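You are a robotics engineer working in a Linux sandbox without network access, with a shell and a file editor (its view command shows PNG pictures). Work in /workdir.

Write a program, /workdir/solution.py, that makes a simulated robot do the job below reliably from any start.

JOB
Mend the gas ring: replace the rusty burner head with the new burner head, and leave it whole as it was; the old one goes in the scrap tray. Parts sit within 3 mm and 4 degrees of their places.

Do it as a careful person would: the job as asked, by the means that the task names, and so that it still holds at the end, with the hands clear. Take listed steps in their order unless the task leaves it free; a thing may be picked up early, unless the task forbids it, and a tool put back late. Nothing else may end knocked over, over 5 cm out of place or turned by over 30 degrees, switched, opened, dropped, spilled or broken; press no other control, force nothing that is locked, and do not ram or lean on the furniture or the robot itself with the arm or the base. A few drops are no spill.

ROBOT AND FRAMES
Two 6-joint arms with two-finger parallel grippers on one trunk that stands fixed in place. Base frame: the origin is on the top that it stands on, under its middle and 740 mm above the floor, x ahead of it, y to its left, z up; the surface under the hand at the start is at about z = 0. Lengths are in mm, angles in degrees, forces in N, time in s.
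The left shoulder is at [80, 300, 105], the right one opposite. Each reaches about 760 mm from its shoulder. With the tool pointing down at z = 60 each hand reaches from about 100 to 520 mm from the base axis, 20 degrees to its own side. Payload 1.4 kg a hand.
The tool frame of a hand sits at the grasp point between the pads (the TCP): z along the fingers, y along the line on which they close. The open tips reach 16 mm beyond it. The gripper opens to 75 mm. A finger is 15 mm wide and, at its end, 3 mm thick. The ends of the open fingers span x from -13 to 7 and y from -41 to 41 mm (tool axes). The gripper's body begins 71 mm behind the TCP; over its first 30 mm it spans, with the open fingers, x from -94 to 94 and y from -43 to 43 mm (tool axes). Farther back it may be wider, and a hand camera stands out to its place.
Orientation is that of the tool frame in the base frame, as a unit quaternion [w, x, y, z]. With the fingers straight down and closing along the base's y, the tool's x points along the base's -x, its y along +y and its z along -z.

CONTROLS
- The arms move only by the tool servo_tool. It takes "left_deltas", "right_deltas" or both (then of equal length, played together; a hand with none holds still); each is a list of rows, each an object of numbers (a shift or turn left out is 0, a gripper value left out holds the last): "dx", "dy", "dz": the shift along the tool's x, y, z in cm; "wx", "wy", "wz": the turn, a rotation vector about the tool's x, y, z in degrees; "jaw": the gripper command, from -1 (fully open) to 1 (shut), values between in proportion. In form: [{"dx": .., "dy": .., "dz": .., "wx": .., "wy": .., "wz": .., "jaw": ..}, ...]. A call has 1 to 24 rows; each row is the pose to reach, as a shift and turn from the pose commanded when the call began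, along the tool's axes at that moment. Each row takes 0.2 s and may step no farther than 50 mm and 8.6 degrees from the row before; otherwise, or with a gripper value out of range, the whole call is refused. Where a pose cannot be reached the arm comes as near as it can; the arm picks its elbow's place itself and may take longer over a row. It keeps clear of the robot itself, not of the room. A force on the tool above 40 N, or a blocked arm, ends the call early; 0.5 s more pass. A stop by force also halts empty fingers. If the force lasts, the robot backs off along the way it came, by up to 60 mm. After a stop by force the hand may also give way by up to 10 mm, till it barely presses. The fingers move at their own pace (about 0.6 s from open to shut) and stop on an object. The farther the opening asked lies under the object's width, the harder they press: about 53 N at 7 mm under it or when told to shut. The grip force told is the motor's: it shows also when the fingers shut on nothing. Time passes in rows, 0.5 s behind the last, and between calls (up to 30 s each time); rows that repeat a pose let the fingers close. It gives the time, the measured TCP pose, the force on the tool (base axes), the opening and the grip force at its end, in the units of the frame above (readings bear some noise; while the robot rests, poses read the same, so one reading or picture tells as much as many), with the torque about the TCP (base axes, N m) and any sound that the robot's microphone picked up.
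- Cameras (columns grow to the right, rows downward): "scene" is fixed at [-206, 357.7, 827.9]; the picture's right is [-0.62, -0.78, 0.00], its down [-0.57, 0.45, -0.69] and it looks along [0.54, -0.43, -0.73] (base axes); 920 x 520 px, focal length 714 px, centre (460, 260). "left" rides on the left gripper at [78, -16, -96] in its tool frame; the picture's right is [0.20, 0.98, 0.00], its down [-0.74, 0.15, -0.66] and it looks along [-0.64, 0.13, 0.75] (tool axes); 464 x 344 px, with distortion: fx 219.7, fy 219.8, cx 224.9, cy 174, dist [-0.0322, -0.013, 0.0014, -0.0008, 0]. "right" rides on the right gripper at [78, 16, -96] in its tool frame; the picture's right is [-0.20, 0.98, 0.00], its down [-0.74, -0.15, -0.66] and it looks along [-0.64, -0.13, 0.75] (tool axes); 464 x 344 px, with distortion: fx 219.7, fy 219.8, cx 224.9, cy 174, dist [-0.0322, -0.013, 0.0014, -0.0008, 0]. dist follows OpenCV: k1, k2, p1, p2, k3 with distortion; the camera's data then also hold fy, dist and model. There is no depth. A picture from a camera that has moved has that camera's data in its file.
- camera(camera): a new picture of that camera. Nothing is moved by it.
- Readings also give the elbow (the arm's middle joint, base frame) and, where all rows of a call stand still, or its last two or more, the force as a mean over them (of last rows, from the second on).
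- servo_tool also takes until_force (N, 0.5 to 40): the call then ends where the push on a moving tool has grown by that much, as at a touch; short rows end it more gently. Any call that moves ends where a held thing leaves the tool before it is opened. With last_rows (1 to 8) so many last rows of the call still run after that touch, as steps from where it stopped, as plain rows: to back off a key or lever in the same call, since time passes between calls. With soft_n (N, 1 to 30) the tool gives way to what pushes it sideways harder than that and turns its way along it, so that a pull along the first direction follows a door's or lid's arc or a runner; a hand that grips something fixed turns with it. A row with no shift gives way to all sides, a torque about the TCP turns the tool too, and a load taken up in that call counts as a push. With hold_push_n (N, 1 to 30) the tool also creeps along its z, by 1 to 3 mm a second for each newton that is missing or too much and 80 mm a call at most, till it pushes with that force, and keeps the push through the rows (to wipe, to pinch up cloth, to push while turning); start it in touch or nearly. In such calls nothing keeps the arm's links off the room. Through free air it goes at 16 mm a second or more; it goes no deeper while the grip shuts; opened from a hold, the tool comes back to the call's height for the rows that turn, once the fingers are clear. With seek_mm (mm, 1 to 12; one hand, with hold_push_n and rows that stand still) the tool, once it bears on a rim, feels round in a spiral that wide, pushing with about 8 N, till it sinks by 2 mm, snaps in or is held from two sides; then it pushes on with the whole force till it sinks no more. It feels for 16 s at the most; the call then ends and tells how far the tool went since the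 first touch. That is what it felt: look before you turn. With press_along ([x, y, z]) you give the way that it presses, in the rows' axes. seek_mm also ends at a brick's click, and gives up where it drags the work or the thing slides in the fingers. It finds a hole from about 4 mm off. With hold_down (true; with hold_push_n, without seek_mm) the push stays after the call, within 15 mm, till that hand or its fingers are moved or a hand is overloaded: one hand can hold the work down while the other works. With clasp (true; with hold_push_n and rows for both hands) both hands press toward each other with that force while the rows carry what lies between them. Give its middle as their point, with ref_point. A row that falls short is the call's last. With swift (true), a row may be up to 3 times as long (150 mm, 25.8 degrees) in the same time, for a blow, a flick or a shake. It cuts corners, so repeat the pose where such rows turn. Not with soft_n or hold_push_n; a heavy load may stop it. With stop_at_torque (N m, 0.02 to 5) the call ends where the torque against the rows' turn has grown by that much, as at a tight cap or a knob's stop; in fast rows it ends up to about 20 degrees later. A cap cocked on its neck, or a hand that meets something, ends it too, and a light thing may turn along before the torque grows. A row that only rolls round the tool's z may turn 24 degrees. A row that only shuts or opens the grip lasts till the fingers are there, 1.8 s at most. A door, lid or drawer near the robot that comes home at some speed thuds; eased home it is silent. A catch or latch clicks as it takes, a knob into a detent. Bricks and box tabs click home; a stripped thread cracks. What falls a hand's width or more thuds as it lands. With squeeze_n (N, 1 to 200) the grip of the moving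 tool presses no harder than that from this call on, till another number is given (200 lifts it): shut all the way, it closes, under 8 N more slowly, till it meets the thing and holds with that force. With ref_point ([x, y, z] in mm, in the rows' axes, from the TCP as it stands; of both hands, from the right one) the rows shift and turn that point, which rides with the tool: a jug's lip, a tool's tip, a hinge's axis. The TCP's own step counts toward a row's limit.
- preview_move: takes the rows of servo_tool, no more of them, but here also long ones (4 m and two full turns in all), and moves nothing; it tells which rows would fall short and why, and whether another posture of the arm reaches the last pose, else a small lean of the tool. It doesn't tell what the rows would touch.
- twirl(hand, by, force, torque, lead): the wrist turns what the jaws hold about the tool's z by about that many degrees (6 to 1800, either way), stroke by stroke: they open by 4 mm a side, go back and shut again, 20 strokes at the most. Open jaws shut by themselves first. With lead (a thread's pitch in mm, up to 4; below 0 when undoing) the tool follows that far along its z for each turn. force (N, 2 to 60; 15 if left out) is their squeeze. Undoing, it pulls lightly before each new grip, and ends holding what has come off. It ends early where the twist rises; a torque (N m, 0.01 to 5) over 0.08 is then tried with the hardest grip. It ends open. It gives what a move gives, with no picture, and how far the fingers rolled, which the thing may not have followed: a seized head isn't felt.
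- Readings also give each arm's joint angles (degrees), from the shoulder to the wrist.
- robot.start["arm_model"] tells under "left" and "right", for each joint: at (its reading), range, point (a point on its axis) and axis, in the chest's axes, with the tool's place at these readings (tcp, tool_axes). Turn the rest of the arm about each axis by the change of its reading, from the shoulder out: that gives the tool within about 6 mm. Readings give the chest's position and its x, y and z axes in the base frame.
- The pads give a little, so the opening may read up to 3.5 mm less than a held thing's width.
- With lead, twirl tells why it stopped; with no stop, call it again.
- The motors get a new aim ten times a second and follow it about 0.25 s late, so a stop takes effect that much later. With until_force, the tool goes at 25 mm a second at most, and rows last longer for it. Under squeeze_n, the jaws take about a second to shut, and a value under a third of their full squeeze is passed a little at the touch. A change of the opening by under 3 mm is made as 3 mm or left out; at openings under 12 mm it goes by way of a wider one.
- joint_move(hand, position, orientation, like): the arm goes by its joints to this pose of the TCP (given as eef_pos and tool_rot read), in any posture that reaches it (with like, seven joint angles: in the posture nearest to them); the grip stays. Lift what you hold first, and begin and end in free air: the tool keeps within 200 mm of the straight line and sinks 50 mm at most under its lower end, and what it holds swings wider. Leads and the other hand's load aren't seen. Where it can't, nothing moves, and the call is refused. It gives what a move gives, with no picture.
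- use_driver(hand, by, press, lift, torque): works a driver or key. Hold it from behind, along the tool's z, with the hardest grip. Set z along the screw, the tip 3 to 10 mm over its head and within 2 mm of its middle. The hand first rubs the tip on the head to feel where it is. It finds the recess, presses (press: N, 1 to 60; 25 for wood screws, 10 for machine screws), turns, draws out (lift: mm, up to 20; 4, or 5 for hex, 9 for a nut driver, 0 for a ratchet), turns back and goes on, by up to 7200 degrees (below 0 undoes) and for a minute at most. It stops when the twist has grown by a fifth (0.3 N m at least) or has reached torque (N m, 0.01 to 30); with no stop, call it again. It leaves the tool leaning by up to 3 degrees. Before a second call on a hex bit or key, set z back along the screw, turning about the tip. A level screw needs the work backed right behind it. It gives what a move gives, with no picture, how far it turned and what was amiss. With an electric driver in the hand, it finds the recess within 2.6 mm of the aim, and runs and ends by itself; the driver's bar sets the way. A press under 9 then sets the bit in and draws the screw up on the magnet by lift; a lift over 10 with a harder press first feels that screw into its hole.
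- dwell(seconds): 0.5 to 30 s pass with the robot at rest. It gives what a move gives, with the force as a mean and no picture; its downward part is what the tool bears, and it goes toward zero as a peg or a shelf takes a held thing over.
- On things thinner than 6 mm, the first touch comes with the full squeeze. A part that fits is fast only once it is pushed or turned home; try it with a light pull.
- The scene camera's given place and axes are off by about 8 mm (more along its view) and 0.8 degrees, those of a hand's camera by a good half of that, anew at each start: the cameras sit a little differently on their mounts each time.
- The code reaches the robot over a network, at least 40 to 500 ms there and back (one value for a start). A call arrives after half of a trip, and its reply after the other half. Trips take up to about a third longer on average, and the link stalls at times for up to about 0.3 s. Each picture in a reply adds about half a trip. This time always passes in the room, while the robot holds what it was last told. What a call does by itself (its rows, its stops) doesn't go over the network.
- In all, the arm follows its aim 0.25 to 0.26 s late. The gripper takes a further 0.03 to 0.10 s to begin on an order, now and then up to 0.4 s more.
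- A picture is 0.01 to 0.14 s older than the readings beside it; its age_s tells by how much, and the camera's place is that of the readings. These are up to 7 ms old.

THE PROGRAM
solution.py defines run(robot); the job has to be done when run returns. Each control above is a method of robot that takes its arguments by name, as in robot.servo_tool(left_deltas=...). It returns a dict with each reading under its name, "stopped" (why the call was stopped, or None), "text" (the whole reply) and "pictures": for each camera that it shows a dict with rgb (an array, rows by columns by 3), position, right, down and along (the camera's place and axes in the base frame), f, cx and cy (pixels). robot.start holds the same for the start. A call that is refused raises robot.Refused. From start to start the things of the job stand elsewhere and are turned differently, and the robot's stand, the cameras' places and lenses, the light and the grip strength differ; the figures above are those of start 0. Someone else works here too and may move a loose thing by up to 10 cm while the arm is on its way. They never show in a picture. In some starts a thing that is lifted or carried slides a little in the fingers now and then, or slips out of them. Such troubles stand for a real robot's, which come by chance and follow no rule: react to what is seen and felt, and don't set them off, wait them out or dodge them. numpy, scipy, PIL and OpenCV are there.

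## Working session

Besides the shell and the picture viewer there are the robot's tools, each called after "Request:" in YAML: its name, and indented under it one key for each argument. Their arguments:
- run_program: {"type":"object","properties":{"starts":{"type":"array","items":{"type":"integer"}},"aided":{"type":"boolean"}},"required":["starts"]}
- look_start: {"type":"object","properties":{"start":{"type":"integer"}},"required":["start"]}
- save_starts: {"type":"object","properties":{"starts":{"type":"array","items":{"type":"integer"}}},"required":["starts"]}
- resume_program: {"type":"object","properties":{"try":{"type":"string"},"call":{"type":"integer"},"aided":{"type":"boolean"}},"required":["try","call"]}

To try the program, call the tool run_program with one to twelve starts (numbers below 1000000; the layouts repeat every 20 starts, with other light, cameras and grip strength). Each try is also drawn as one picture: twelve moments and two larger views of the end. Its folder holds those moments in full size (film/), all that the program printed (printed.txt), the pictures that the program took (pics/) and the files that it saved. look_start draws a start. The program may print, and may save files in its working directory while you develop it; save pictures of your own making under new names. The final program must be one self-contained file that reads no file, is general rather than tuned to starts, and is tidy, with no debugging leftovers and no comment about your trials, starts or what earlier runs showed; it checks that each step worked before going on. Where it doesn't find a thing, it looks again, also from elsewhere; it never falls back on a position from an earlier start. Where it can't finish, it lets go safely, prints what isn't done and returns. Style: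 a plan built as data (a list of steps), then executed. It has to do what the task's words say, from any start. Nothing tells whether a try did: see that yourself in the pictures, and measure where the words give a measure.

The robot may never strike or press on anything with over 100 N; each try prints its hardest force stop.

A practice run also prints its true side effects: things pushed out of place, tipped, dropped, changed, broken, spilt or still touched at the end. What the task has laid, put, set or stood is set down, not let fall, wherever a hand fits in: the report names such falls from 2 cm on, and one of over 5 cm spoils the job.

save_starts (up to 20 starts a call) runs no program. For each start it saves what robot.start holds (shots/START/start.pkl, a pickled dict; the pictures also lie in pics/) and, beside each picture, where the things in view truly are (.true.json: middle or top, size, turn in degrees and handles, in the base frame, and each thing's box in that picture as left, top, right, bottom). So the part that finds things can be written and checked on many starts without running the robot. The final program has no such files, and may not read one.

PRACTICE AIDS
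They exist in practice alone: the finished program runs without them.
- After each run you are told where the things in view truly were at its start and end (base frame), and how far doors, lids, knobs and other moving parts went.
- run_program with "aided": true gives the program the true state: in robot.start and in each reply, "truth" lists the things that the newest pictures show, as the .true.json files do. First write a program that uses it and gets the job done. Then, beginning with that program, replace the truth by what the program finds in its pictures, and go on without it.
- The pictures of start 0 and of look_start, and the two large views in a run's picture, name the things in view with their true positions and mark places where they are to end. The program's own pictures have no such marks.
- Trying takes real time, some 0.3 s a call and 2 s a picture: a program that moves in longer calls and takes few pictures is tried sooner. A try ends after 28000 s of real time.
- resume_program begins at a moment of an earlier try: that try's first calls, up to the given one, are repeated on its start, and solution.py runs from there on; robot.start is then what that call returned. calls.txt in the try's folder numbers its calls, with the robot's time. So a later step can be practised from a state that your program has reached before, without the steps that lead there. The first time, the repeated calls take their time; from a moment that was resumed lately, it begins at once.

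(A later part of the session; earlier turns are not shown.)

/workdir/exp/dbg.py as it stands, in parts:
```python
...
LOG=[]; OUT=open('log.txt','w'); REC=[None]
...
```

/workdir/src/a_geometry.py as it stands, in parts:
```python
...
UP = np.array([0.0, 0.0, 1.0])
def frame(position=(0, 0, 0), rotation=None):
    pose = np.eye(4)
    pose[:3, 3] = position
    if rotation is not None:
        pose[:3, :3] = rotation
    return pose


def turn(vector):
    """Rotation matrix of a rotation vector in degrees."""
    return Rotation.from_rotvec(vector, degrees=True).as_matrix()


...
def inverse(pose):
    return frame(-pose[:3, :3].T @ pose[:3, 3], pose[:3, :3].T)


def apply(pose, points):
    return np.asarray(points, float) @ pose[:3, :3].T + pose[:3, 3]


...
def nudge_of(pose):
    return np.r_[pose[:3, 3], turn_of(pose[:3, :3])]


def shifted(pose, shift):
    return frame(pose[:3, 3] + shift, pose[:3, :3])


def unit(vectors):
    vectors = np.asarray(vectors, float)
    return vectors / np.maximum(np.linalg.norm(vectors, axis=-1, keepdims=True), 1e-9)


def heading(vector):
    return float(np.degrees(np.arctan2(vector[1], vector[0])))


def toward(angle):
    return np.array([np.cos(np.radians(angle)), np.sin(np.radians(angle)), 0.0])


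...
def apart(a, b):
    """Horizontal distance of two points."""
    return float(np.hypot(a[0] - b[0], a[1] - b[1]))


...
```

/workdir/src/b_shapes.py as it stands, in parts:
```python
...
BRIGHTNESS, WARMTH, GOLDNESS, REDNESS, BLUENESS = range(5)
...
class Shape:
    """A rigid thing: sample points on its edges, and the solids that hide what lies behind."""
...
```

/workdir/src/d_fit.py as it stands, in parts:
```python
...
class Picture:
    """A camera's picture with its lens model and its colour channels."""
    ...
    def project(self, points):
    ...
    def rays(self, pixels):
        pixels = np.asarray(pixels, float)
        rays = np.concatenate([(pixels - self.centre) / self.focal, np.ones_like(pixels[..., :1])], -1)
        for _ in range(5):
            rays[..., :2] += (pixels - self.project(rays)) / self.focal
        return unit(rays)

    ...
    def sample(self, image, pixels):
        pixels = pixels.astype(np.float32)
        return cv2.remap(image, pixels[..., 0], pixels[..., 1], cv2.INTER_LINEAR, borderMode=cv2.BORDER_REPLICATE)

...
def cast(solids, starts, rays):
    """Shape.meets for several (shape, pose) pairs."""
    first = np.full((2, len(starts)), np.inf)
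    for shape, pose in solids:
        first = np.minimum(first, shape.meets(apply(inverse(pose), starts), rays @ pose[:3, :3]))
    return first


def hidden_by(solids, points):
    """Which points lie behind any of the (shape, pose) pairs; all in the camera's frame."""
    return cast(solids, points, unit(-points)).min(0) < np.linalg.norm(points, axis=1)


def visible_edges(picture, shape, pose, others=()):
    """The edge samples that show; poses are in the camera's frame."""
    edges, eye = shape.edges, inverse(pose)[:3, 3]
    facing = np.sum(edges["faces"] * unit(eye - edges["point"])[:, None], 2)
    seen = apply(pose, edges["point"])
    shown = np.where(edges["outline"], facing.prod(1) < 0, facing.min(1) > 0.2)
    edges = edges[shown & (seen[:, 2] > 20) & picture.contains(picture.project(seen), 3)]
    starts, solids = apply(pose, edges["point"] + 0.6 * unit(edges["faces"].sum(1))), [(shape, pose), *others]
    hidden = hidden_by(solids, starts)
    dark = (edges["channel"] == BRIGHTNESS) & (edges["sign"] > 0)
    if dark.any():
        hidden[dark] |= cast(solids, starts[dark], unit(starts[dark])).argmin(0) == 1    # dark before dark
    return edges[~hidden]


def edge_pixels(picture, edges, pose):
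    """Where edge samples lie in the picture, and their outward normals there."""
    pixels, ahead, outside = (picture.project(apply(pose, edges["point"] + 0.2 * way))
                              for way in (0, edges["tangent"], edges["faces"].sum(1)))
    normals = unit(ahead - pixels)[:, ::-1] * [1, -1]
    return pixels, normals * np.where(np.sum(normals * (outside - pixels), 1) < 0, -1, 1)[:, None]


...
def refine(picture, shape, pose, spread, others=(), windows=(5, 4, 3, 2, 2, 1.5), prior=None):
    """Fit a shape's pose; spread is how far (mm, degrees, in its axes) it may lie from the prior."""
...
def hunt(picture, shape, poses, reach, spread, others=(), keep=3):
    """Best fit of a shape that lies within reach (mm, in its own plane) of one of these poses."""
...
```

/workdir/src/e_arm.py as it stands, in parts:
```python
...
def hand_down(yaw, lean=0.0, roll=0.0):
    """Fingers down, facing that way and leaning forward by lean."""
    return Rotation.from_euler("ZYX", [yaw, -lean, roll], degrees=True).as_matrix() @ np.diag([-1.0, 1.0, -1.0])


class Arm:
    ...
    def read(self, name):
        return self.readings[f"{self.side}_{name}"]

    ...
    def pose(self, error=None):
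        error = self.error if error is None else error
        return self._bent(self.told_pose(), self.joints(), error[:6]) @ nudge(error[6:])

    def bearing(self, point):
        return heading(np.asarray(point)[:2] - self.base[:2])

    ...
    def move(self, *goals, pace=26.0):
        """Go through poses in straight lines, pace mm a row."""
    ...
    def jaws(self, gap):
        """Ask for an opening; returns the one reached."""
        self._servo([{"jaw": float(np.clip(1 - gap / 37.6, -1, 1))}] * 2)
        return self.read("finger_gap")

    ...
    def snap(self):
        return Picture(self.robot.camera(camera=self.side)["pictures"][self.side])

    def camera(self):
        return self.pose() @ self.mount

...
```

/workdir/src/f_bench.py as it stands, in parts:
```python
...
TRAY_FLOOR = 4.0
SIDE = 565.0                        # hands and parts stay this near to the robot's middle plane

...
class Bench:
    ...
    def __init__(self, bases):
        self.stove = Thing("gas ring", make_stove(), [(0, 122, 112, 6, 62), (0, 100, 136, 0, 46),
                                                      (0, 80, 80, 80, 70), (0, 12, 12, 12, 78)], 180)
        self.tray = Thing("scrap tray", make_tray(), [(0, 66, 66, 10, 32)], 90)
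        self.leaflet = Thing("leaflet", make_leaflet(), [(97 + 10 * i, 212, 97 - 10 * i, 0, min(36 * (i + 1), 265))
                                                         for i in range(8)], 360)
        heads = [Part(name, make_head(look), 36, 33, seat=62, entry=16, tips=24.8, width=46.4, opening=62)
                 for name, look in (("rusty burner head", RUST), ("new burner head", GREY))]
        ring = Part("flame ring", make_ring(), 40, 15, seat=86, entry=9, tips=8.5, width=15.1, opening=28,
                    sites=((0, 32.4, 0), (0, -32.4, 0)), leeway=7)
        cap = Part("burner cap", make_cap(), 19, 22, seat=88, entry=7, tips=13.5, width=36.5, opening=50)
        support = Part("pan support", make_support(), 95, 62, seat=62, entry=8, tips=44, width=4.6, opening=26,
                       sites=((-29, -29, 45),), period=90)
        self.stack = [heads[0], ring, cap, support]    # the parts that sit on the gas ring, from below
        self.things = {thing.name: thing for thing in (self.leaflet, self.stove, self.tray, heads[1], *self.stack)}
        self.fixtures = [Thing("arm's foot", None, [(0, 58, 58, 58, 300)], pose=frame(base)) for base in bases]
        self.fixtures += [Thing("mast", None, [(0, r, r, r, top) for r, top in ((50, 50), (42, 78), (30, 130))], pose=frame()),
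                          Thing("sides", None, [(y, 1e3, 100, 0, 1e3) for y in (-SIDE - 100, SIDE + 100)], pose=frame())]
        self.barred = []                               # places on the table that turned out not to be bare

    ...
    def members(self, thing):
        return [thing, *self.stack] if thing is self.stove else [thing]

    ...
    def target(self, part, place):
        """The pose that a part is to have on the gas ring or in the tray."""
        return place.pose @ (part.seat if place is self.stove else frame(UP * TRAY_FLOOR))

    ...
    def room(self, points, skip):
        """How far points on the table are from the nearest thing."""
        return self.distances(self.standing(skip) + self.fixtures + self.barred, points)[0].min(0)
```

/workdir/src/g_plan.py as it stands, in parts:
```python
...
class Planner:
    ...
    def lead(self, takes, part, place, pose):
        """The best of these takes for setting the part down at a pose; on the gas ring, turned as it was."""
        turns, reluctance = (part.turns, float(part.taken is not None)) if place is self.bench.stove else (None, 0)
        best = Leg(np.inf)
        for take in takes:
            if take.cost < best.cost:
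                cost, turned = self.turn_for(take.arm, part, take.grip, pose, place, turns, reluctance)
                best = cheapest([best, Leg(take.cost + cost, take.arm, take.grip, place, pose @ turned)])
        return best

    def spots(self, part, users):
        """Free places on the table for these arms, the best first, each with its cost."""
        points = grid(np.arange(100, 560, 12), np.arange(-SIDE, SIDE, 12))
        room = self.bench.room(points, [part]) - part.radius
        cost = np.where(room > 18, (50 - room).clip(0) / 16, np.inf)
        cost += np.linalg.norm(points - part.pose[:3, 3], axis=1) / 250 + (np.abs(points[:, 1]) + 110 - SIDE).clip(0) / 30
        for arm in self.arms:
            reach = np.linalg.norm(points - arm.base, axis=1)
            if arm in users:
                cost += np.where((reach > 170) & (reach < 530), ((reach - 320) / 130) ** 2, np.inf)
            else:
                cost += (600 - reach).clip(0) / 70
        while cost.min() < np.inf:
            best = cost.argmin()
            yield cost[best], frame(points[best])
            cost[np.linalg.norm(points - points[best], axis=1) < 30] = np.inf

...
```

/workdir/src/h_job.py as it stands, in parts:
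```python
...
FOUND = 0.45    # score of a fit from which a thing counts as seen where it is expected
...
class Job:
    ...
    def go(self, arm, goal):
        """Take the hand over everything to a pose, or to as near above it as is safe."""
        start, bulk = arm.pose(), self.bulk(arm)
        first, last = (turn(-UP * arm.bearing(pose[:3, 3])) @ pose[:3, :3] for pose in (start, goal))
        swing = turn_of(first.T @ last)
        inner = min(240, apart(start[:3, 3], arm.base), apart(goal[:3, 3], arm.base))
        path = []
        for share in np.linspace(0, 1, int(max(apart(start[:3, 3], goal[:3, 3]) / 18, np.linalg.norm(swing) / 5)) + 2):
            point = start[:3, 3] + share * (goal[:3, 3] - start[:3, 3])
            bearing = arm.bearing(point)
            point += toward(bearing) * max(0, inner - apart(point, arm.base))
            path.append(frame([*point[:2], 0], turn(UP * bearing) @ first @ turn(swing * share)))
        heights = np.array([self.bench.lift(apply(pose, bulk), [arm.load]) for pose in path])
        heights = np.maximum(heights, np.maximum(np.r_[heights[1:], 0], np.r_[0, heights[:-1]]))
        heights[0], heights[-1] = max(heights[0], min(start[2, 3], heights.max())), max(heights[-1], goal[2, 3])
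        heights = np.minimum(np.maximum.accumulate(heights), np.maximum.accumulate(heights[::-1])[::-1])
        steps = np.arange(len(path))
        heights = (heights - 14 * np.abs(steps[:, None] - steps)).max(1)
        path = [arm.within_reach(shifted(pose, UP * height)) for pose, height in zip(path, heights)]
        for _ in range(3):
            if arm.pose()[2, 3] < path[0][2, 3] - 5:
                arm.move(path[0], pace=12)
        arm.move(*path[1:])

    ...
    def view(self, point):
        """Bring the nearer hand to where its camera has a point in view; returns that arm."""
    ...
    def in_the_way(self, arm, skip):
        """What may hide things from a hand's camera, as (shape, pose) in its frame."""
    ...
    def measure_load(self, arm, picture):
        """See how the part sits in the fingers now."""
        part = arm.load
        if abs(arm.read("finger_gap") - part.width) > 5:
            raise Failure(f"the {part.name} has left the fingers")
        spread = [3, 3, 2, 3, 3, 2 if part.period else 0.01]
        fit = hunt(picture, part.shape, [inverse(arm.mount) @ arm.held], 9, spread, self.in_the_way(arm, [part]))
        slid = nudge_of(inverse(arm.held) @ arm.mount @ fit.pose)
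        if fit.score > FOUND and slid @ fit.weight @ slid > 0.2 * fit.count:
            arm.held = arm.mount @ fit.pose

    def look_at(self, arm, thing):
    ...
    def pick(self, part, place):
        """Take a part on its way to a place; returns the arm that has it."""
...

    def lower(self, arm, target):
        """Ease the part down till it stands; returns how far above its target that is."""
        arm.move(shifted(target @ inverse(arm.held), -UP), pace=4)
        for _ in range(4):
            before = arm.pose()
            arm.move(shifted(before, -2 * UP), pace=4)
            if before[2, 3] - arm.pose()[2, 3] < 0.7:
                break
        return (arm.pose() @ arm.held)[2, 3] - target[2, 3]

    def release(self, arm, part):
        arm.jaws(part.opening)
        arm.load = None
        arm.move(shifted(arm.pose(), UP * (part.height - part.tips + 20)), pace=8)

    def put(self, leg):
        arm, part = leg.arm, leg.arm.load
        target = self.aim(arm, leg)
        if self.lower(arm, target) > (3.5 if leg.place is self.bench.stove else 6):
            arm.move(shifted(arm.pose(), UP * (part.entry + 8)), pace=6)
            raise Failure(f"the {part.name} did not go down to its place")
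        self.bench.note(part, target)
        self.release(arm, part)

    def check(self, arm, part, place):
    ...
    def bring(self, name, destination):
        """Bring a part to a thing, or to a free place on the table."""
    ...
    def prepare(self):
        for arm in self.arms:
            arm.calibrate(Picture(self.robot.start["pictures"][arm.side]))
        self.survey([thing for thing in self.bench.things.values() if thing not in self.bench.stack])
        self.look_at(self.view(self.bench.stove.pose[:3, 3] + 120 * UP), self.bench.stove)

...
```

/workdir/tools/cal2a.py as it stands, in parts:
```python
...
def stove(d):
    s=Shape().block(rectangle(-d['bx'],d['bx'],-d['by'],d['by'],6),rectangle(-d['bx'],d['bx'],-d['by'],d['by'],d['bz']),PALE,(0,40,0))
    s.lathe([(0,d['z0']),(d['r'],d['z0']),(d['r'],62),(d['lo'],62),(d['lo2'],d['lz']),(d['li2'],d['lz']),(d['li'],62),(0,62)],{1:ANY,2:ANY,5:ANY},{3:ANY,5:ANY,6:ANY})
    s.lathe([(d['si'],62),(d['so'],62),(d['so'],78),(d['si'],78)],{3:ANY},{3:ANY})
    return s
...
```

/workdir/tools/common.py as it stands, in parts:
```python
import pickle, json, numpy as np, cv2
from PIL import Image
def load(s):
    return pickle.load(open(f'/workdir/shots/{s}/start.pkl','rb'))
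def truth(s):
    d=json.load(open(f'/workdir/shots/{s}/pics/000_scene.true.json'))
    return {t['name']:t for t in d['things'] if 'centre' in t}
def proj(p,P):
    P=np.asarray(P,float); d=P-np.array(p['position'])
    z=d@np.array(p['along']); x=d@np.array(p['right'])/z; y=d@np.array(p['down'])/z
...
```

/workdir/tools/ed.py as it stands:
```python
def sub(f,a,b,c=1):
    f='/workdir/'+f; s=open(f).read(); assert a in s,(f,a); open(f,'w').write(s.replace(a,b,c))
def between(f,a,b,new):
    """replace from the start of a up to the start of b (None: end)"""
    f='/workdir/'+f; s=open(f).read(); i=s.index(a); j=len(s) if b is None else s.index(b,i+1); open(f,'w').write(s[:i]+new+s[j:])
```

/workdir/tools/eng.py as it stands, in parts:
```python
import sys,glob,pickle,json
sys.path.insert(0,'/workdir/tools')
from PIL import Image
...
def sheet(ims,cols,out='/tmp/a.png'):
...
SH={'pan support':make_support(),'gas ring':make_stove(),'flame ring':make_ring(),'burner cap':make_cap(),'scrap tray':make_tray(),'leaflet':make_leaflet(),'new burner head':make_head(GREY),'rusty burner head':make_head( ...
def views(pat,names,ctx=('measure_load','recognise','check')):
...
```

```bash
cd /workdir && mkdir -p old/v3 && cp src/*.py old/v3/ && cat > /tmp/e.py <<'E'
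import sys; sys.path.insert(0,'/workdir/tools')
from ed import *
# dark-backed edges
sub('src/d_fit.py','''    hidden = hidden_by(solids, starts)
    dark = (edges["channel"] == BRIGHTNESS) & (edges["sign"] > 0)
    if dark.any():
        hidden[dark] |= cast(solids, starts[dark], unit(starts[dark])).argmin(0) == 1    # dark before dark
    return edges[~hidden]
''','''    hidden = hidden_by(solids, starts)
    dark = np.flatnonzero((edges["channel"] == BRIGHTNESS) & (edges["sign"] > 0))
    if len(dark):    # a dark edge does not show before its own thing, and shows either way before another dark one
        behind = starts[dark], unit(starts[dark])
        hidden[dark] |= cast(solids[:1], *behind).argmin(0) == 1
        edges["sign"][dark[cast(others, *behind).argmin(0) == 1]] = 0
    return edges[~hidden]
''')
sub('src/h_job.py','''        spread = [3, 3, 2, 3, 3, 2 if part.period else 0.01]
        fit = hunt(picture, part.shape, [inverse(arm.mount) @ arm.held], 9, spread, self.in_the_way(arm, [part]))
        slid = nudge_of(inverse(arm.held) @ arm.mount @ fit.pose)
        if fit.score > FOUND and slid @ fit.weight @ slid > 0.2 * fit.count:
            arm.held = arm.mount @ fit.pose
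''','''        pose, others, tilt = inverse(arm.mount) @ arm.held, self.in_the_way(arm, [part]), min(part.radius / 12, 4)
        unmoved = refine(picture, part.shape, pose, [0.01] * 6, others, (1.5,))
        fit = hunt(picture, part.shape, [pose], 9, [3, 3, 2, tilt, tilt, 2 if part.period else 0.01], others)
        if fit.score > max(FOUND, unmoved.score + 0.1):
            arm.held = arm.mount @ fit.pose
''')
sub('src/f_bench.py','(0, 58, 58, 58, 300)','(0, FOOT, FOOT, FOOT, 300)')
sub('src/f_bench.py','''SIDE = 565.0 ''','''FOOT = 80.0                         # hands and parts stay this far from the axis of an arm's foot
SIDE = 565.0 ''')
sub('src/g_plan.py','(reach > 170)','(reach > 215)')
sub('src/g_plan.py','float(part.taken is not None))','4.0 * (part.taken is not None))')
sub('src/h_job.py','''            path.append(frame([*point[:2], 0], turn(UP * bearing) @ first @ turn(swing * share)))
''','''            pose = frame([*point[:2], 0], turn(UP * bearing) @ first @ turn(swing * share))
            nearest = np.linalg.norm((apply(pose, bulk) - arm.base)[:, :2], axis=1).min()
            path.append(shifted(pose, toward(bearing) * max(0, FOOT - nearest)))
''')
between('src/h_job.py','    def lower(','    def put(','''    def lower(self, arm, target):
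        """Ease the part down till it stands, and take the push off; returns how far above its target it is."""
        start = arm.pose()
        goal = shifted(target @ inverse(arm.held), -UP)
        arm.move(goal, pace=4)
        asked = start[2, 3] - goal[2, 3]
        for _ in range(4):
            before, asked = arm.pose(), asked + 2
            arm.move(shifted(before, -2 * UP), pace=4)
            if before[2, 3] - arm.pose()[2, 3] < 0.7:
                break
        above = (arm.pose() @ arm.held)[2, 3] - target[2, 3]
        arm.move(shifted(arm.pose(), UP * (asked - start[2, 3] + arm.pose()[2, 3] - 1)), pace=4)
        return above

    def release(self, arm, part):
        """Let go with little opening at first, so that the fingers catch on nothing."""
        arm.jaws(part.width + 6)
        arm.load = None
        arm.move(shifted(arm.pose(), UP * 5), pace=5)
        arm.jaws(part.opening)
        arm.move(shifted(arm.pose(), UP * (part.height - part.tips + 15)), pace=8)

''')
E
python /tmp/e.py && cat > exp/e11.py <<'E'


def _tr(name):
    t=[t for t in (REC[0].truth or []) if t['name']==name and 'centre' in t]
    return t[0] if t else None
def _run(robot):
    job=Job(robot); job.prepare(); b=job.bench
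    g=np.random.default_rng(int(abs(robot.start['left_eef_pos'][0]*1000+robot.start['right_eef_pos'][2]*10)))
    DATA=[]
    def shoot(arm,part,tag):
        p=arm.snap(); t=_tr(part.name)
        DATA.append(dict(i=len(LOG)-1,side=arm.side,part=part.name,tag=tag,camera=arm.camera(),mount=arm.mount,gap=arm.read('finger_gap'),truth=t,
             poses={n:x.pose for n,x in b.things.items() if x is not part and x.pose is not None},stack=[x.name for x in b.stack],lost=lost))
        pickle.dump(DATA,open('drops.pkl','wb')); return t
    drop_support=g.random()<0.25
    for name in ('pan support','burner cap','flame ring','rusty burner head','new burner head'):
        part=b.things[name]
        try:
            if name=='pan support' and not drop_support: job.bring(name,'table'); continue
            arm=job.pick(part,None)
            for k in range(200):
                a=g.uniform(0,360); r=g.uniform(0,170) if name!='pan support' else g.uniform(90,230)
                p=b.stove.pose[:3,3]+r*toward(a)
                if not 230<apart(p,arm.base)<450 or b.room(p[None],b.members(b.stove)+[part])[0]<part.radius+20: p=None
                if p is not None: break
            if p is None: p=part.pose[:3,3]*[1,1,0]
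            goal=frame(p+UP*g.uniform(105,135),hand_down(arm.bearing(p),g.choice([8,8,25,40]) if name!='pan support' else 8))
            job.go(arm,goal); lost=arm.pose()@arm.held
            arm.jaws(75); arm.load=None; robot.dwell(seconds=2)
            floor=62*(b.room(lost[None,:3,3],[t for t in b.things.values() if t is not b.stove])[0]<0)
            part.pose=frame([*lost[:2,3],floor]); part.doubt=30
            arm=job.view(part.pose[:3,3]+100*UP); arm.jaws(75); t=shoot(arm,part,'far')
            if t is None:
                robot.camera(camera='scene'); t=_tr(name)
            print(name,'from',lost[:3,3].round(),'to',t and (t['centre'],t['tilt']))
            if t is None: part.pose=None; continue
            c=np.array(t['centre']); part.pose=frame([*c[:2],t['foot_top_z'][0]]); part.doubt=0
            if min(apart(c,a.base) for a in job.arms)<560:
                arm=job.view(c+30*UP); arm.jaws(75); shoot(arm,part,'near')
                be=arm.bearing(c)+g.choice([-50,50])
                job.go(arm,frame(c-25*toward(be)+45*UP,hand_down(be,20))); shoot(arm,part,'side')
            if t['tilt']>5 or t['foot_top_z'][0]>3: part.shape=Shape()
        except Failure as e:
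            print('fail',name,e)
            if name!='new burner head' and part in b.stack: break
            for a in job.arms:
                if a.load: a.jaws(75); a.load=None; part.pose=None
E
tools/mk.sh exp/dbg.py exp/e11.py
```

```text
(no output)
```

Request:
run_program:
  starts: [21,22,23,25,26,27]
  aided: true

```text
start 21: the program ran to its end; ended at 219 s after 129 calls; force stops 0; side effects: none; picture: runs/011_start21/film.png
truly, at the start (base frame, mm): gas ring middle [336.0, 72.0, 39.0], turned -60.0 degrees; new burner head middle [267.0, -199.0, 17.0], turned 33.0 degrees; flame ring middle [326.0, 66.0, 94.0], turned -60.0 degrees; burner cap middle [326.0, 66.0, 99.0], turned -60.0 degrees; pan support middle [326.0, 66.0, 93.0], turned -60.0 degrees; rusty burner head middle [326.0, 66.0, 79.0], turned -60.0 degrees; scrap tray top [450.0, -299.0, 4.0], turned -117.0 degrees; scrap tray middle [450.0, -299.0, 16.0], turned -117.0 degrees; leaflet middle [632.0, 132.0, 133.0], turned -88.0 degrees; gas ring knob middle [254.0, -45.0, 34.0], turned to 0.0 degrees (shut 0.0, open 90.0)
truly, at the end (base frame, mm): 
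truly, parts that move: gas ring knob turns from 0 (shut) to 90 (open) degrees: 0 at the start, 0 to 0 on the way, 0 at the end
burner cap from [203.  35.  94.] to ([181.0, 0.0, 11.0], 180)
flame ring from [309. -90.  98.] to None
rusty burner head from [200.  80.  86.] to None
new burner head from [257. -43.  84.] to None

start 22: the program ran to its end; ended at 143 s after 82 calls; force stops 0; side effects: none; picture: runs/011_start22/film.png
truly, at the start (base frame, mm): gas ring middle [356.0, 109.0, 39.0], turned -102.0 degrees; new burner head middle [392.0, -127.0, 17.0], turned -145.0 degrees; flame ring middle [344.0, 112.0, 94.0], turned -102.0 degrees; burner cap middle [344.0, 112.0, 99.0], turned -102.0 degrees; pan support middle [344.0, 112.0, 93.0], turned -102.0 degrees; rusty burner head middle [344.0, 112.0, 79.0], turned -102.0 degrees; scrap tray top [332.0, -348.0, 4.0], turned -57.0 degrees; scrap tray middle [332.0, -348.0, 16.0], turned -57.0 degrees; gas ring knob middle [217.0, 76.0, 34.0], turned to 0.0 degrees (shut 0.0, open 90.0); leaflet middle [637.0, 88.0, 133.0], turned -89.0 degrees
truly, at the end (base frame, mm): gas ring middle [356.0, 109.0, 39.0], turned -102.0 degrees; new burner head middle [392.0, -127.0, 17.0], turned -145.0 degrees; flame ring middle [344.0, 111.0, 94.0], turned -103.0 degrees; burner cap middle [343.0, 111.0, 99.0], turned -72.0 degrees; pan support middle [366.0, 380.0, 31.0], turned -30.0 degrees; rusty burner head middle [344.0, 111.0, 79.0], turned -103.0 degrees; scrap tray top [332.0, -348.0, 4.0], turned -57.0 degrees; scrap tray middle [332.0, -348.0, 16.0], turned -57.0 degrees; gas ring knob middle [217.0, 76.0, 34.0], turned to 0.0 degrees (shut 0.0, open 90.0); leaflet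 middle [637.0, 88.0, 133.0], turned -89.0 degrees
truly, parts that move: gas ring knob turns from 0 (shut) to 90 (open) degrees: 0 at the start, 0 to 0 on the way, 0 at the end
burner cap from [366. 126. 122.] to ([344.0, 115.0, 104.0], 21)
fail flame ring the fingers did not shut on the flame ring

start 23: the program ran to its end; ended at 187 s after 135 calls; force stops 0; side effects: none; picture: runs/011_start23/film.png
truly, at the start (base frame, mm): gas ring middle [254.0, 80.0, 39.0], turned -123.0 degrees; new burner head middle [320.0, -236.0, 17.0], turned 112.0 degrees; flame ring middle [244.0, 87.0, 94.0], turned -123.0 degrees; burner cap middle [244.0, 87.0, 99.0], turned -123.0 degrees; pan support middle [244.0, 87.0, 93.0], turned -123.0 degrees; rusty burner head middle [244.0, 87.0, 79.0], turned -123.0 degrees; scrap tray top [239.0, -415.0, 4.0], turned -91.0 degrees; scrap tray middle [239.0, -415.0, 16.0], turned -91.0 degrees; leaflet middle [537.0, -48.0, 133.0], turned -91.0 degrees; gas ring knob middle [112.0, 100.0, 34.0], turned to 0.0 degrees (shut 0.0, open 90.0)
truly, at the end (base frame, mm): 
truly, parts that move: gas ring knob turns from 0 (shut) to 90 (open) degrees: 0 at the start, 0 to 0 on the way, 0 at the end
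burner cap from [340.  78. 117.] to ([390.0, 70.0, 11.0], 180)
flame ring from [277. 106. 119.] to ([273.0, 107.0, 90.0], 33)
rusty burner head from [169.  11.  85.] to ([161.0, 6.0, 77.0], 4)
new burner head from [282. -52.  86.] to None

start 25: the program ran to its end; ended at 203 s after 139 calls; force stops 0; side effects: none; picture: runs/011_start25/film.png
truly, at the start (base frame, mm): gas ring middle [286.0, 94.0, 39.0], turned -116.0 degrees; new burner head middle [381.0, -155.0, 17.0], turned 86.0 degrees; flame ring middle [275.0, 100.0, 94.0], turned -116.0 degrees; burner cap middle [275.0, 100.0, 99.0], turned -116.0 degrees; pan support middle [275.0, 100.0, 93.0], turned -116.0 degrees; rusty burner head middle [275.0, 100.0, 79.0], turned -116.0 degrees; scrap tray top [421.0, -341.0, 4.0], turned -89.0 degrees; scrap tray middle [421.0, -341.0, 16.0], turned -89.0 degrees; gas ring knob middle [143.0, 97.0, 34.0], turned to 0.0 degrees (shut 0.0, open 90.0); leaflet middle [582.0, 11.0, 133.0], turned -95.0 degrees
truly, at the end (base frame, mm): 
truly, parts that move: gas ring knob turns from 0 (shut) to 90 (open) degrees: 0 at the start, 0 to 0 on the way, 0 at the end
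burner cap from [236.  91. 118.] to ([225.0, 119.0, 73.0], 180)
flame ring from [396.  58. 108.] to None
rusty burner head from [264. -54.  75.] to None
new burner head from [145. 110.  98.] to None

start 26: the program ran to its end; ended at 184 s after 132 calls; force stops 0; side effects: none; picture: runs/011_start26/film.png
truly, at the start (base frame, mm): gas ring middle [323.0, 127.0, 39.0], turned -93.0 degrees; new burner head middle [242.0, -69.0, 17.0], turned 32.0 degrees; flame ring middle [311.0, 128.0, 94.0], turned -93.0 degrees; burner cap middle [311.0, 128.0, 99.0], turned -93.0 degrees; pan support middle [311.0, 128.0, 93.0], turned -93.0 degrees; rusty burner head middle [311.0, 128.0, 79.0], turned -93.0 degrees; scrap tray top [435.0, -235.0, 4.0], turned -108.0 degrees; scrap tray middle [435.0, -235.0, 16.0], turned -108.0 degrees; leaflet middle [628.0, 90.0, 133.0], turned -90.0 degrees; gas ring knob middle [190.0, 74.0, 34.0], turned to 0.0 degrees (shut 0.0, open 90.0)
truly, at the end (base frame, mm): gas ring middle [323.0, 128.0, 39.0], turned -93.0 degrees; new burner head middle [257.0, -21.0, 31.0], turned 0.0 degrees; flame ring middle [243.0, 117.0, 78.0], turned -113.0 degrees; burner cap middle [503.0, 38.0, 11.0], turned -152.0 degrees; pan support middle [400.0, 263.0, 66.0], turned -8.0 degrees; rusty burner head middle [340.0, 78.0, 84.0], turned -140.0 degrees; scrap tray top [435.0, -235.0, 4.0], turned -108.0 degrees; gas ring knob middle [190.0, 74.0, 34.0], turned to 0.0 degrees (shut 0.0, open 90.0); scrap tray middle [435.0, -235.0, 16.0], turned -108.0 degrees; leaflet middle [629.0, 90.0, 133.0], turned -90.0 degrees
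truly, parts that move: gas ring knob turns from 0 (shut) to 90 (open) degrees: 0 at the start, 0 to 0 on the way, 0 at the end
pan support from [354. 302. 102.] to ([355.0, 301.0, 67.0], 26)
burner cap from [376. 168. 118.] to ([503.0, 38.0, 11.0], 0)
flame ring from [230. 120. 115.] to ([244.0, 117.0, 78.0], 6)
rusty burner head from [338.  75.  96.] to ([340.0, 78.0, 84.0], 13)
new burner head from [265.  -6.  85.] to ([257.0, -21.0, 31.0], 65)

start 27: the program ran to its end; ended at 207 s after 130 calls; force stops 0; side effects: none; picture: runs/011_start27/film.png
truly, at the start (base frame, mm): gas ring middle [306.0, 121.0, 39.0], turned -123.0 degrees; new burner head middle [244.0, -164.0, 17.0], turned 121.0 degrees; flame ring middle [296.0, 128.0, 94.0], turned -123.0 degrees; burner cap middle [296.0, 128.0, 99.0], turned -123.0 degrees; pan support middle [296.0, 128.0, 93.0], turned -123.0 degrees; rusty burner head middle [296.0, 128.0, 79.0], turned -123.0 degrees; scrap tray top [423.0, -245.0, 4.0], turned -113.0 degrees; scrap tray middle [423.0, -245.0, 16.0], turned -113.0 degrees; gas ring knob middle [165.0, 142.0, 34.0], turned to 0.0 degrees (shut 0.0, open 90.0); leaflet middle [632.0, 70.0, 133.0], turned -89.0 degrees
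truly, at the end (base frame, mm): gas ring middle [306.0, 121.0, 39.0], turned -123.0 degrees; new burner head middle [469.0, -59.0, 17.0], turned -47.0 degrees; flame ring middle [411.0, 72.0, 39.0], turned -118.0 degrees; burner cap middle [289.0, 68.0, 73.0], turned 6.0 degrees; pan support middle [377.0, 393.0, 31.0], turned -29.0 degrees; rusty burner head middle [202.0, 87.0, 81.0], turned -103.0 degrees; scrap tray top [423.0, -245.0, 4.0], turned -113.0 degrees; scrap tray middle [423.0, -245.0, 16.0], turned -113.0 degrees; leaflet middle [632.0, 70.0, 133.0], turned -89.0 degrees; gas ring knob middle [165.0, 142.0, 34.0], turned to 0.0 degrees (shut 0.0, open 90.0)
truly, parts that move: gas ring knob turns from 0 (shut) to 90 (open) degrees: 0 at the start, 0 to 0 on the way, 0 at the end
burner cap from [250.  84. 125.] to ([289.0, 68.0, 73.0], 2)
flame ring from [414.  70.  99.] to ([411.0, 72.0, 39.0], 67)
rusty burner head from [203.  90.  90.] to ([202.0, 87.0, 81.0], 12)
new burner head from [350. -16.  78.] to ([469.0, -59.0, 17.0], 0)
```

```bash
cd /workdir && export OMP_NUM_THREADS=1 OPENBLAS_NUM_THREADS=1 && cat > tools/drops.py <<'E'
from eng import *
def drops(pat='01[1-3]*'):
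    out=[]
    for d in sorted(glob.glob(f'/workdir/runs/{pat}/drops.pkl')):
        L=pickle.load(open(d.replace('drops','log'),'rb'))
        for x in pickle.load(open(d,'rb')):
            x['data']=L[x['i']][1]['pictures'][x['side']]; x['run']=d.split('/')[-2]; x['start']=L[0][1]; x['alltruth']=L[x['i']][1].get('truth'); out.append(x)
    return out
def label(im,s):
    im=np.ascontiguousarray(im); cv2.putText(im,s,(3,14),0,0.45,(255,255,0),1); return im
E
cat > /tmp/t.py <<'E'
import sys; sys.path.insert(0,'/workdir/tools')
from drops import *
D=[x for x in drops() if x['tag']=='far']
print(len(D))
for x in D:
    if x['truth'] is None: print(x['run'],x['part'],x['alltruth'] and [t['name'] for t in x['alltruth']])
sheet([label(np.array(x['data']['rgb']),f"{x['run'][-2:]} {x['part']} {x['truth'] and x['truth']['tilt']}") for x in D[:12]],4)
E
python /tmp/t.py
```

```text
22
011_start21 flame ring []
011_start21 rusty burner head []
011_start21 new burner head []
011_start23 new burner head []
011_start25 flame ring []
011_start25 rusty burner head []
011_start25 new burner head []
```

View /tmp/a.png

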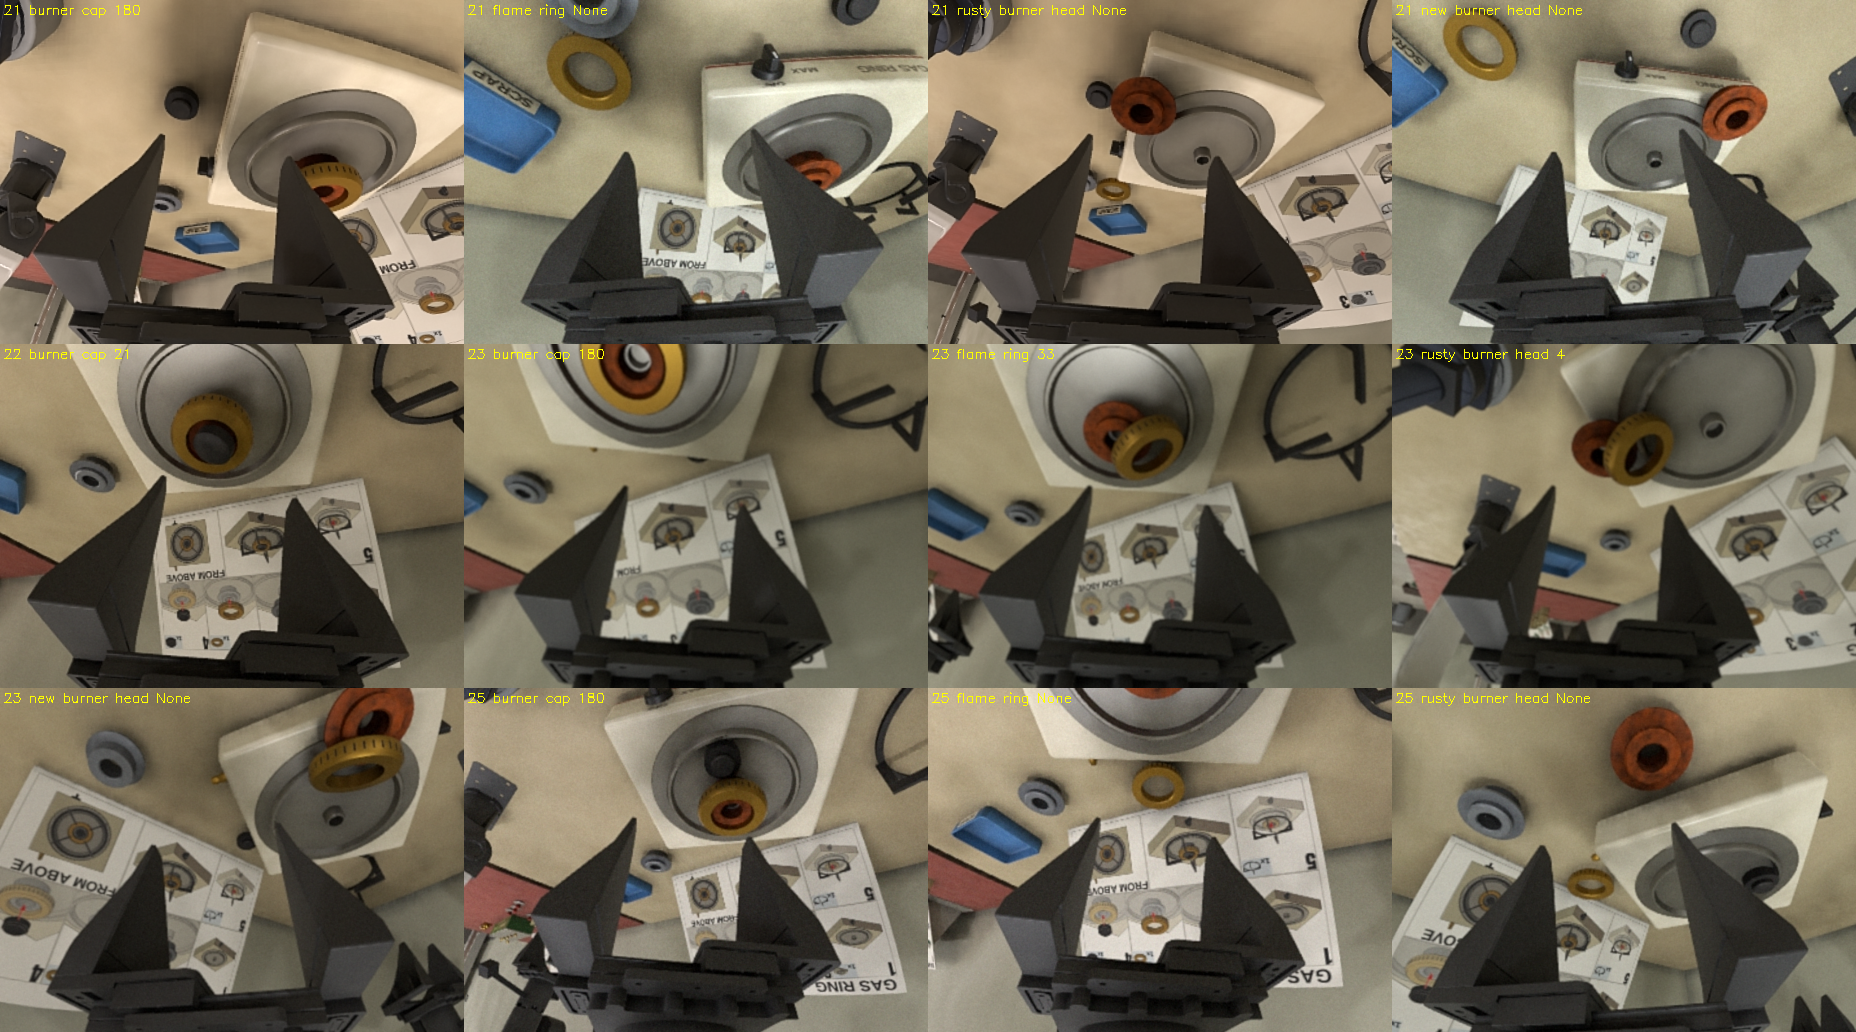

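```bash
cd /workdir && export OMP_NUM_THREADS=1 OPENBLAS_NUM_THREADS=1 && cat > /tmp/t.py <<'E'
import sys; sys.path.insert(0,'/workdir/tools')
from drops import *
D=[x for x in drops() if x['tag']!='far']
print(len(D))
ims=[]
for x in D:
    p=Picture(x['data']); t=x['truth']
    c=p.project(apply(inverse(x['camera']),t['centre'])).astype(int) if t else np.array([232,120])
    c=np.clip(c,[90,80],[374,264]); im=(255*(p.rgb/255)**0.7).astype(np.uint8)[c[1]-80:c[1]+80,c[0]-90:c[0]+90]
    ims.append(label(cv2.resize(im,None,fx=1.5,fy=1.5),f"{x['run'][-2:]} {x['part']} {t and t['tilt']} {x['tag']}"))
sheet(ims,6)
E
python /tmp/t.py
```

```text
30
```

View /tmp/a.png

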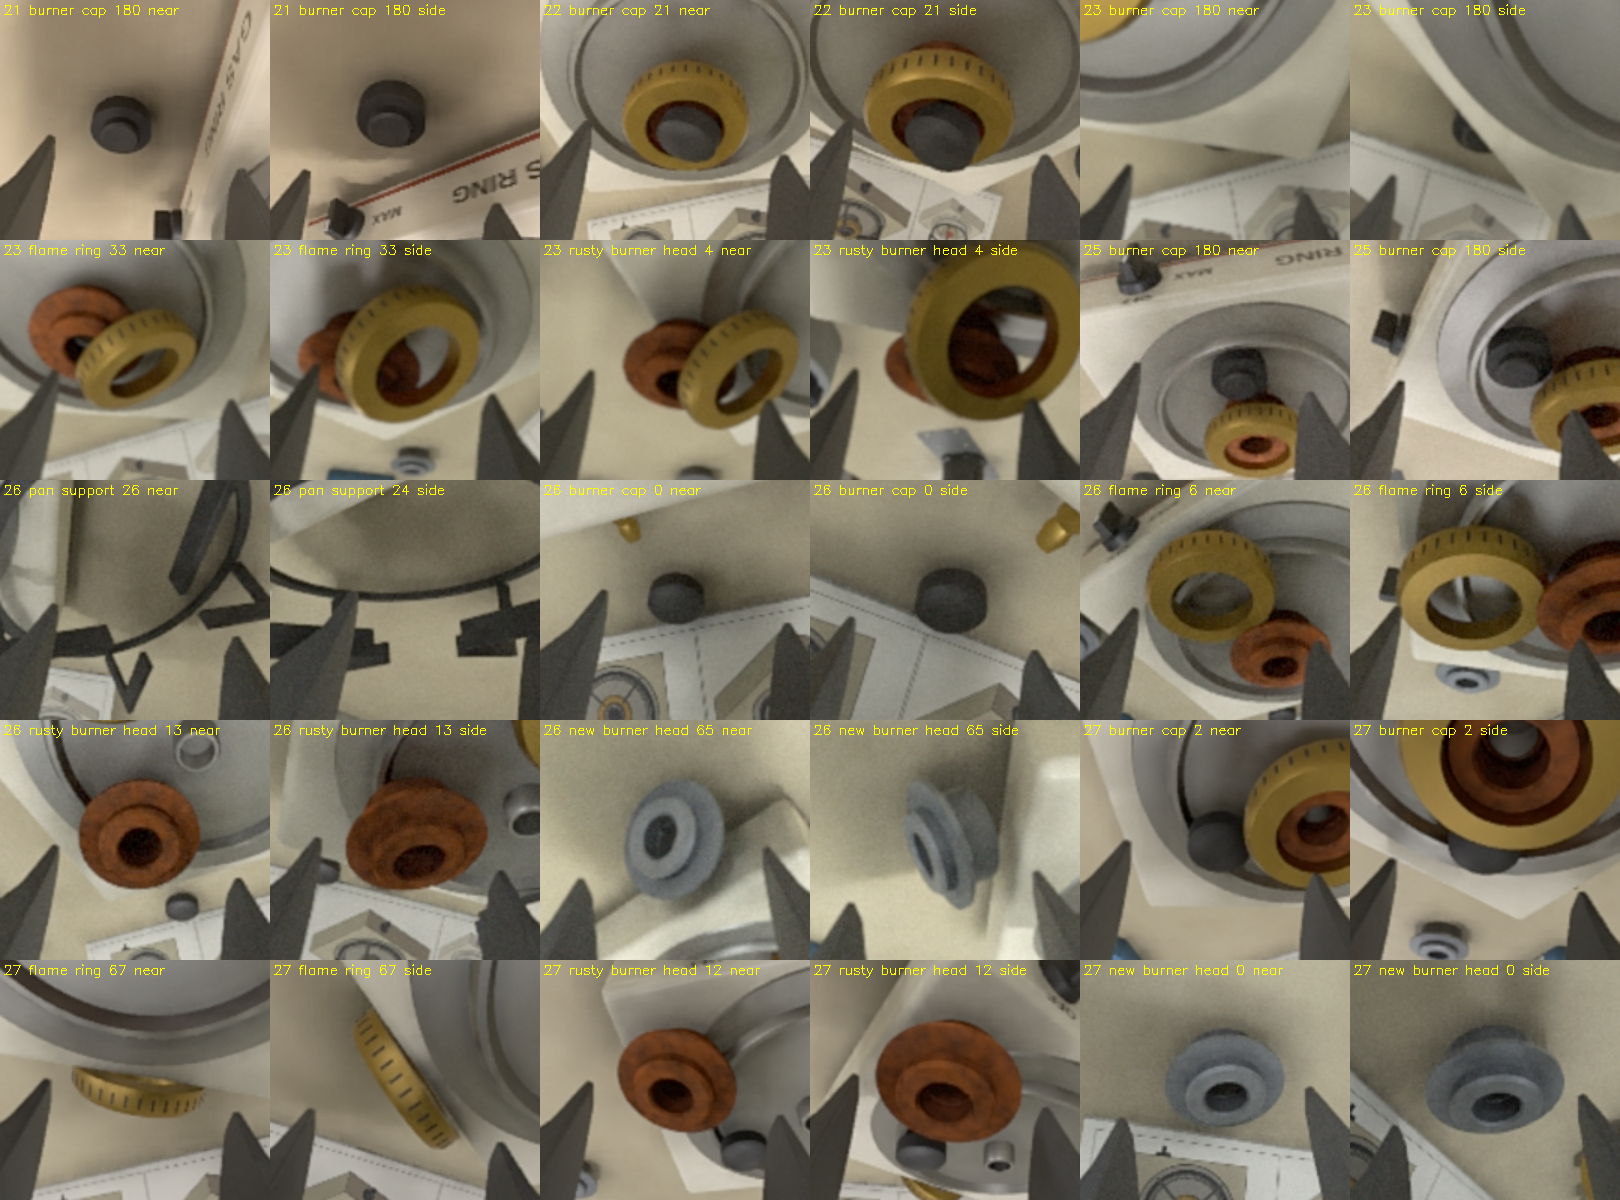

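```bash
cd /workdir && export OMP_NUM_THREADS=1 OPENBLAS_NUM_THREADS=1 && cat > /tmp/t.py <<'E'
import sys; sys.path.insert(0,'/workdir/tools')
from eng import *
np.set_printoptions(precision=2,suppress=True,linewidth=200)
names=['burner cap','flame ring','rusty burner head','new burner head','pan support']
V=views('009*',names)
def feat(c): 
    c=c+4; return np.stack([np.log(c.mean(-1)),np.log(c[...,0]/c[...,1]),np.log(c[...,2]/c[...,1])],-1)
S={}
for v in V:
    if v['score']<0.6: continue
    p=v['pic']; e=visible_edges(p,SH[v['name']],v['pose'],v['others']); e=e[e['outline']]
    px,n=edge_pixels(p,e,v['pose']); c=p.sample(cv2.GaussianBlur(p.rgb,(0,0),1),(px-3*n)[None])[0]
    S.setdefault(v['name'],[]).append(feat(c))
for n,f in S.items():
    f=np.vstack(f); print(n,len(f)); print(np.percentile(f,[3,15,50,85,97],axis=0).T)
T=[]
for s in range(20):
    d=load(s)
    for h in('left','right'):
        T.append(np.median(feat(np.array(d['pictures'][h]['rgb'],float)[:100]).reshape(-1,3),0))
print('table',np.percentile(T,[0,15,50,85,100],axis=0).T)
E
python /tmp/t.py
```

```text
pan support 19848
[[ 3.02  3.25  3.61  3.92  4.11]
 [ 0.01  0.02  0.07  0.11  0.15]
 [-0.31 -0.22 -0.13 -0.06 -0.02]]
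burner cap 4087
[[ 2.67  3.01  3.33  3.58  3.84]
 [ 0.    0.04  0.09  0.14  0.18]
 [-0.33 -0.26 -0.18 -0.11 -0.05]]
flame ring 14832
[[ 3.44  3.74  4.05  4.28  4.52]
 [ 0.24  0.26  0.3   0.34  0.4 ]
 [-1.35 -1.14 -0.99 -0.83 -0.7 ]]
rusty burner head 7523
[[ 3.1   3.41  3.78  4.11  4.29]
 [ 0.53  0.61  0.71  0.78  0.83]
 [-0.97 -0.85 -0.69 -0.54 -0.44]]
new burner head 5525
[[ 3.7   3.93  4.23  4.49  4.64]
 [-0.04 -0.03 -0.    0.05  0.07]
 [-0.16 -0.1  -0.04 -0.    0.03]]
table [[ 4.62  4.71  4.83  4.95  5.03]
 [-0.03  0.06  0.09  0.13  0.16]
 [-0.34 -0.28 -0.24 -0.18 -0.16]]
```

```bash
cd /workdir && export OMP_NUM_THREADS=1 OPENBLAS_NUM_THREADS=1 && cat > /tmp/t.py <<'E'
import sys; sys.path.insert(0,'/workdir/tools')
from drops import *
np.set_printoptions(precision=1,suppress=True,linewidth=200)
# where is the gas nipple?  brass blobs near the stove's side, intersected with the planes y=+-122
for x in drops():
    p=Picture(x['data']); c=p.rgb+4; m=(np.log(c[...,2]/c[...,1])<-0.65)&(np.abs(np.log(c[...,0]/c[...,1])-0.3)<0.15)
    n,lab,st,ce=cv2.connectedComponentsWithStats(m.astype(np.uint8))
    E=inverse(x['poses']['gas ring'])@x['camera']
    for i in range(1,n):
        if 25<st[i,4]<500:
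            r=E[:3,:3]@p.rays(ce[i][None])[0]
            for y in(-124,124):
                t=(y-E[1,3])/r[1]; q=E[:3,3]+t*r
                if t>0 and abs(q[0])<125 and 10<q[2]<50: print(x['run'],x['tag'],q,st[i,4],round(heading(x['poses']['gas ring'][:3,0])))
E
python /tmp/t.py | head -20
```

```text
011_start26 near [ -78.8 -124.    38.9] 179 88
011_start27 far [ -77.5 -124.    43.5] 56 58
011_start27 side [  14.7 -124.    32.8] 72 58
011_start27 far [ -64.3 -124.    11.4] 153 57
011_start27 side [ -86.3 -124.    34. ] 360 57
011_start27 side [ -24.8 -124.    28.7] 120 57
011_start27 side [  57.  -124.    15.9] 86 57
```

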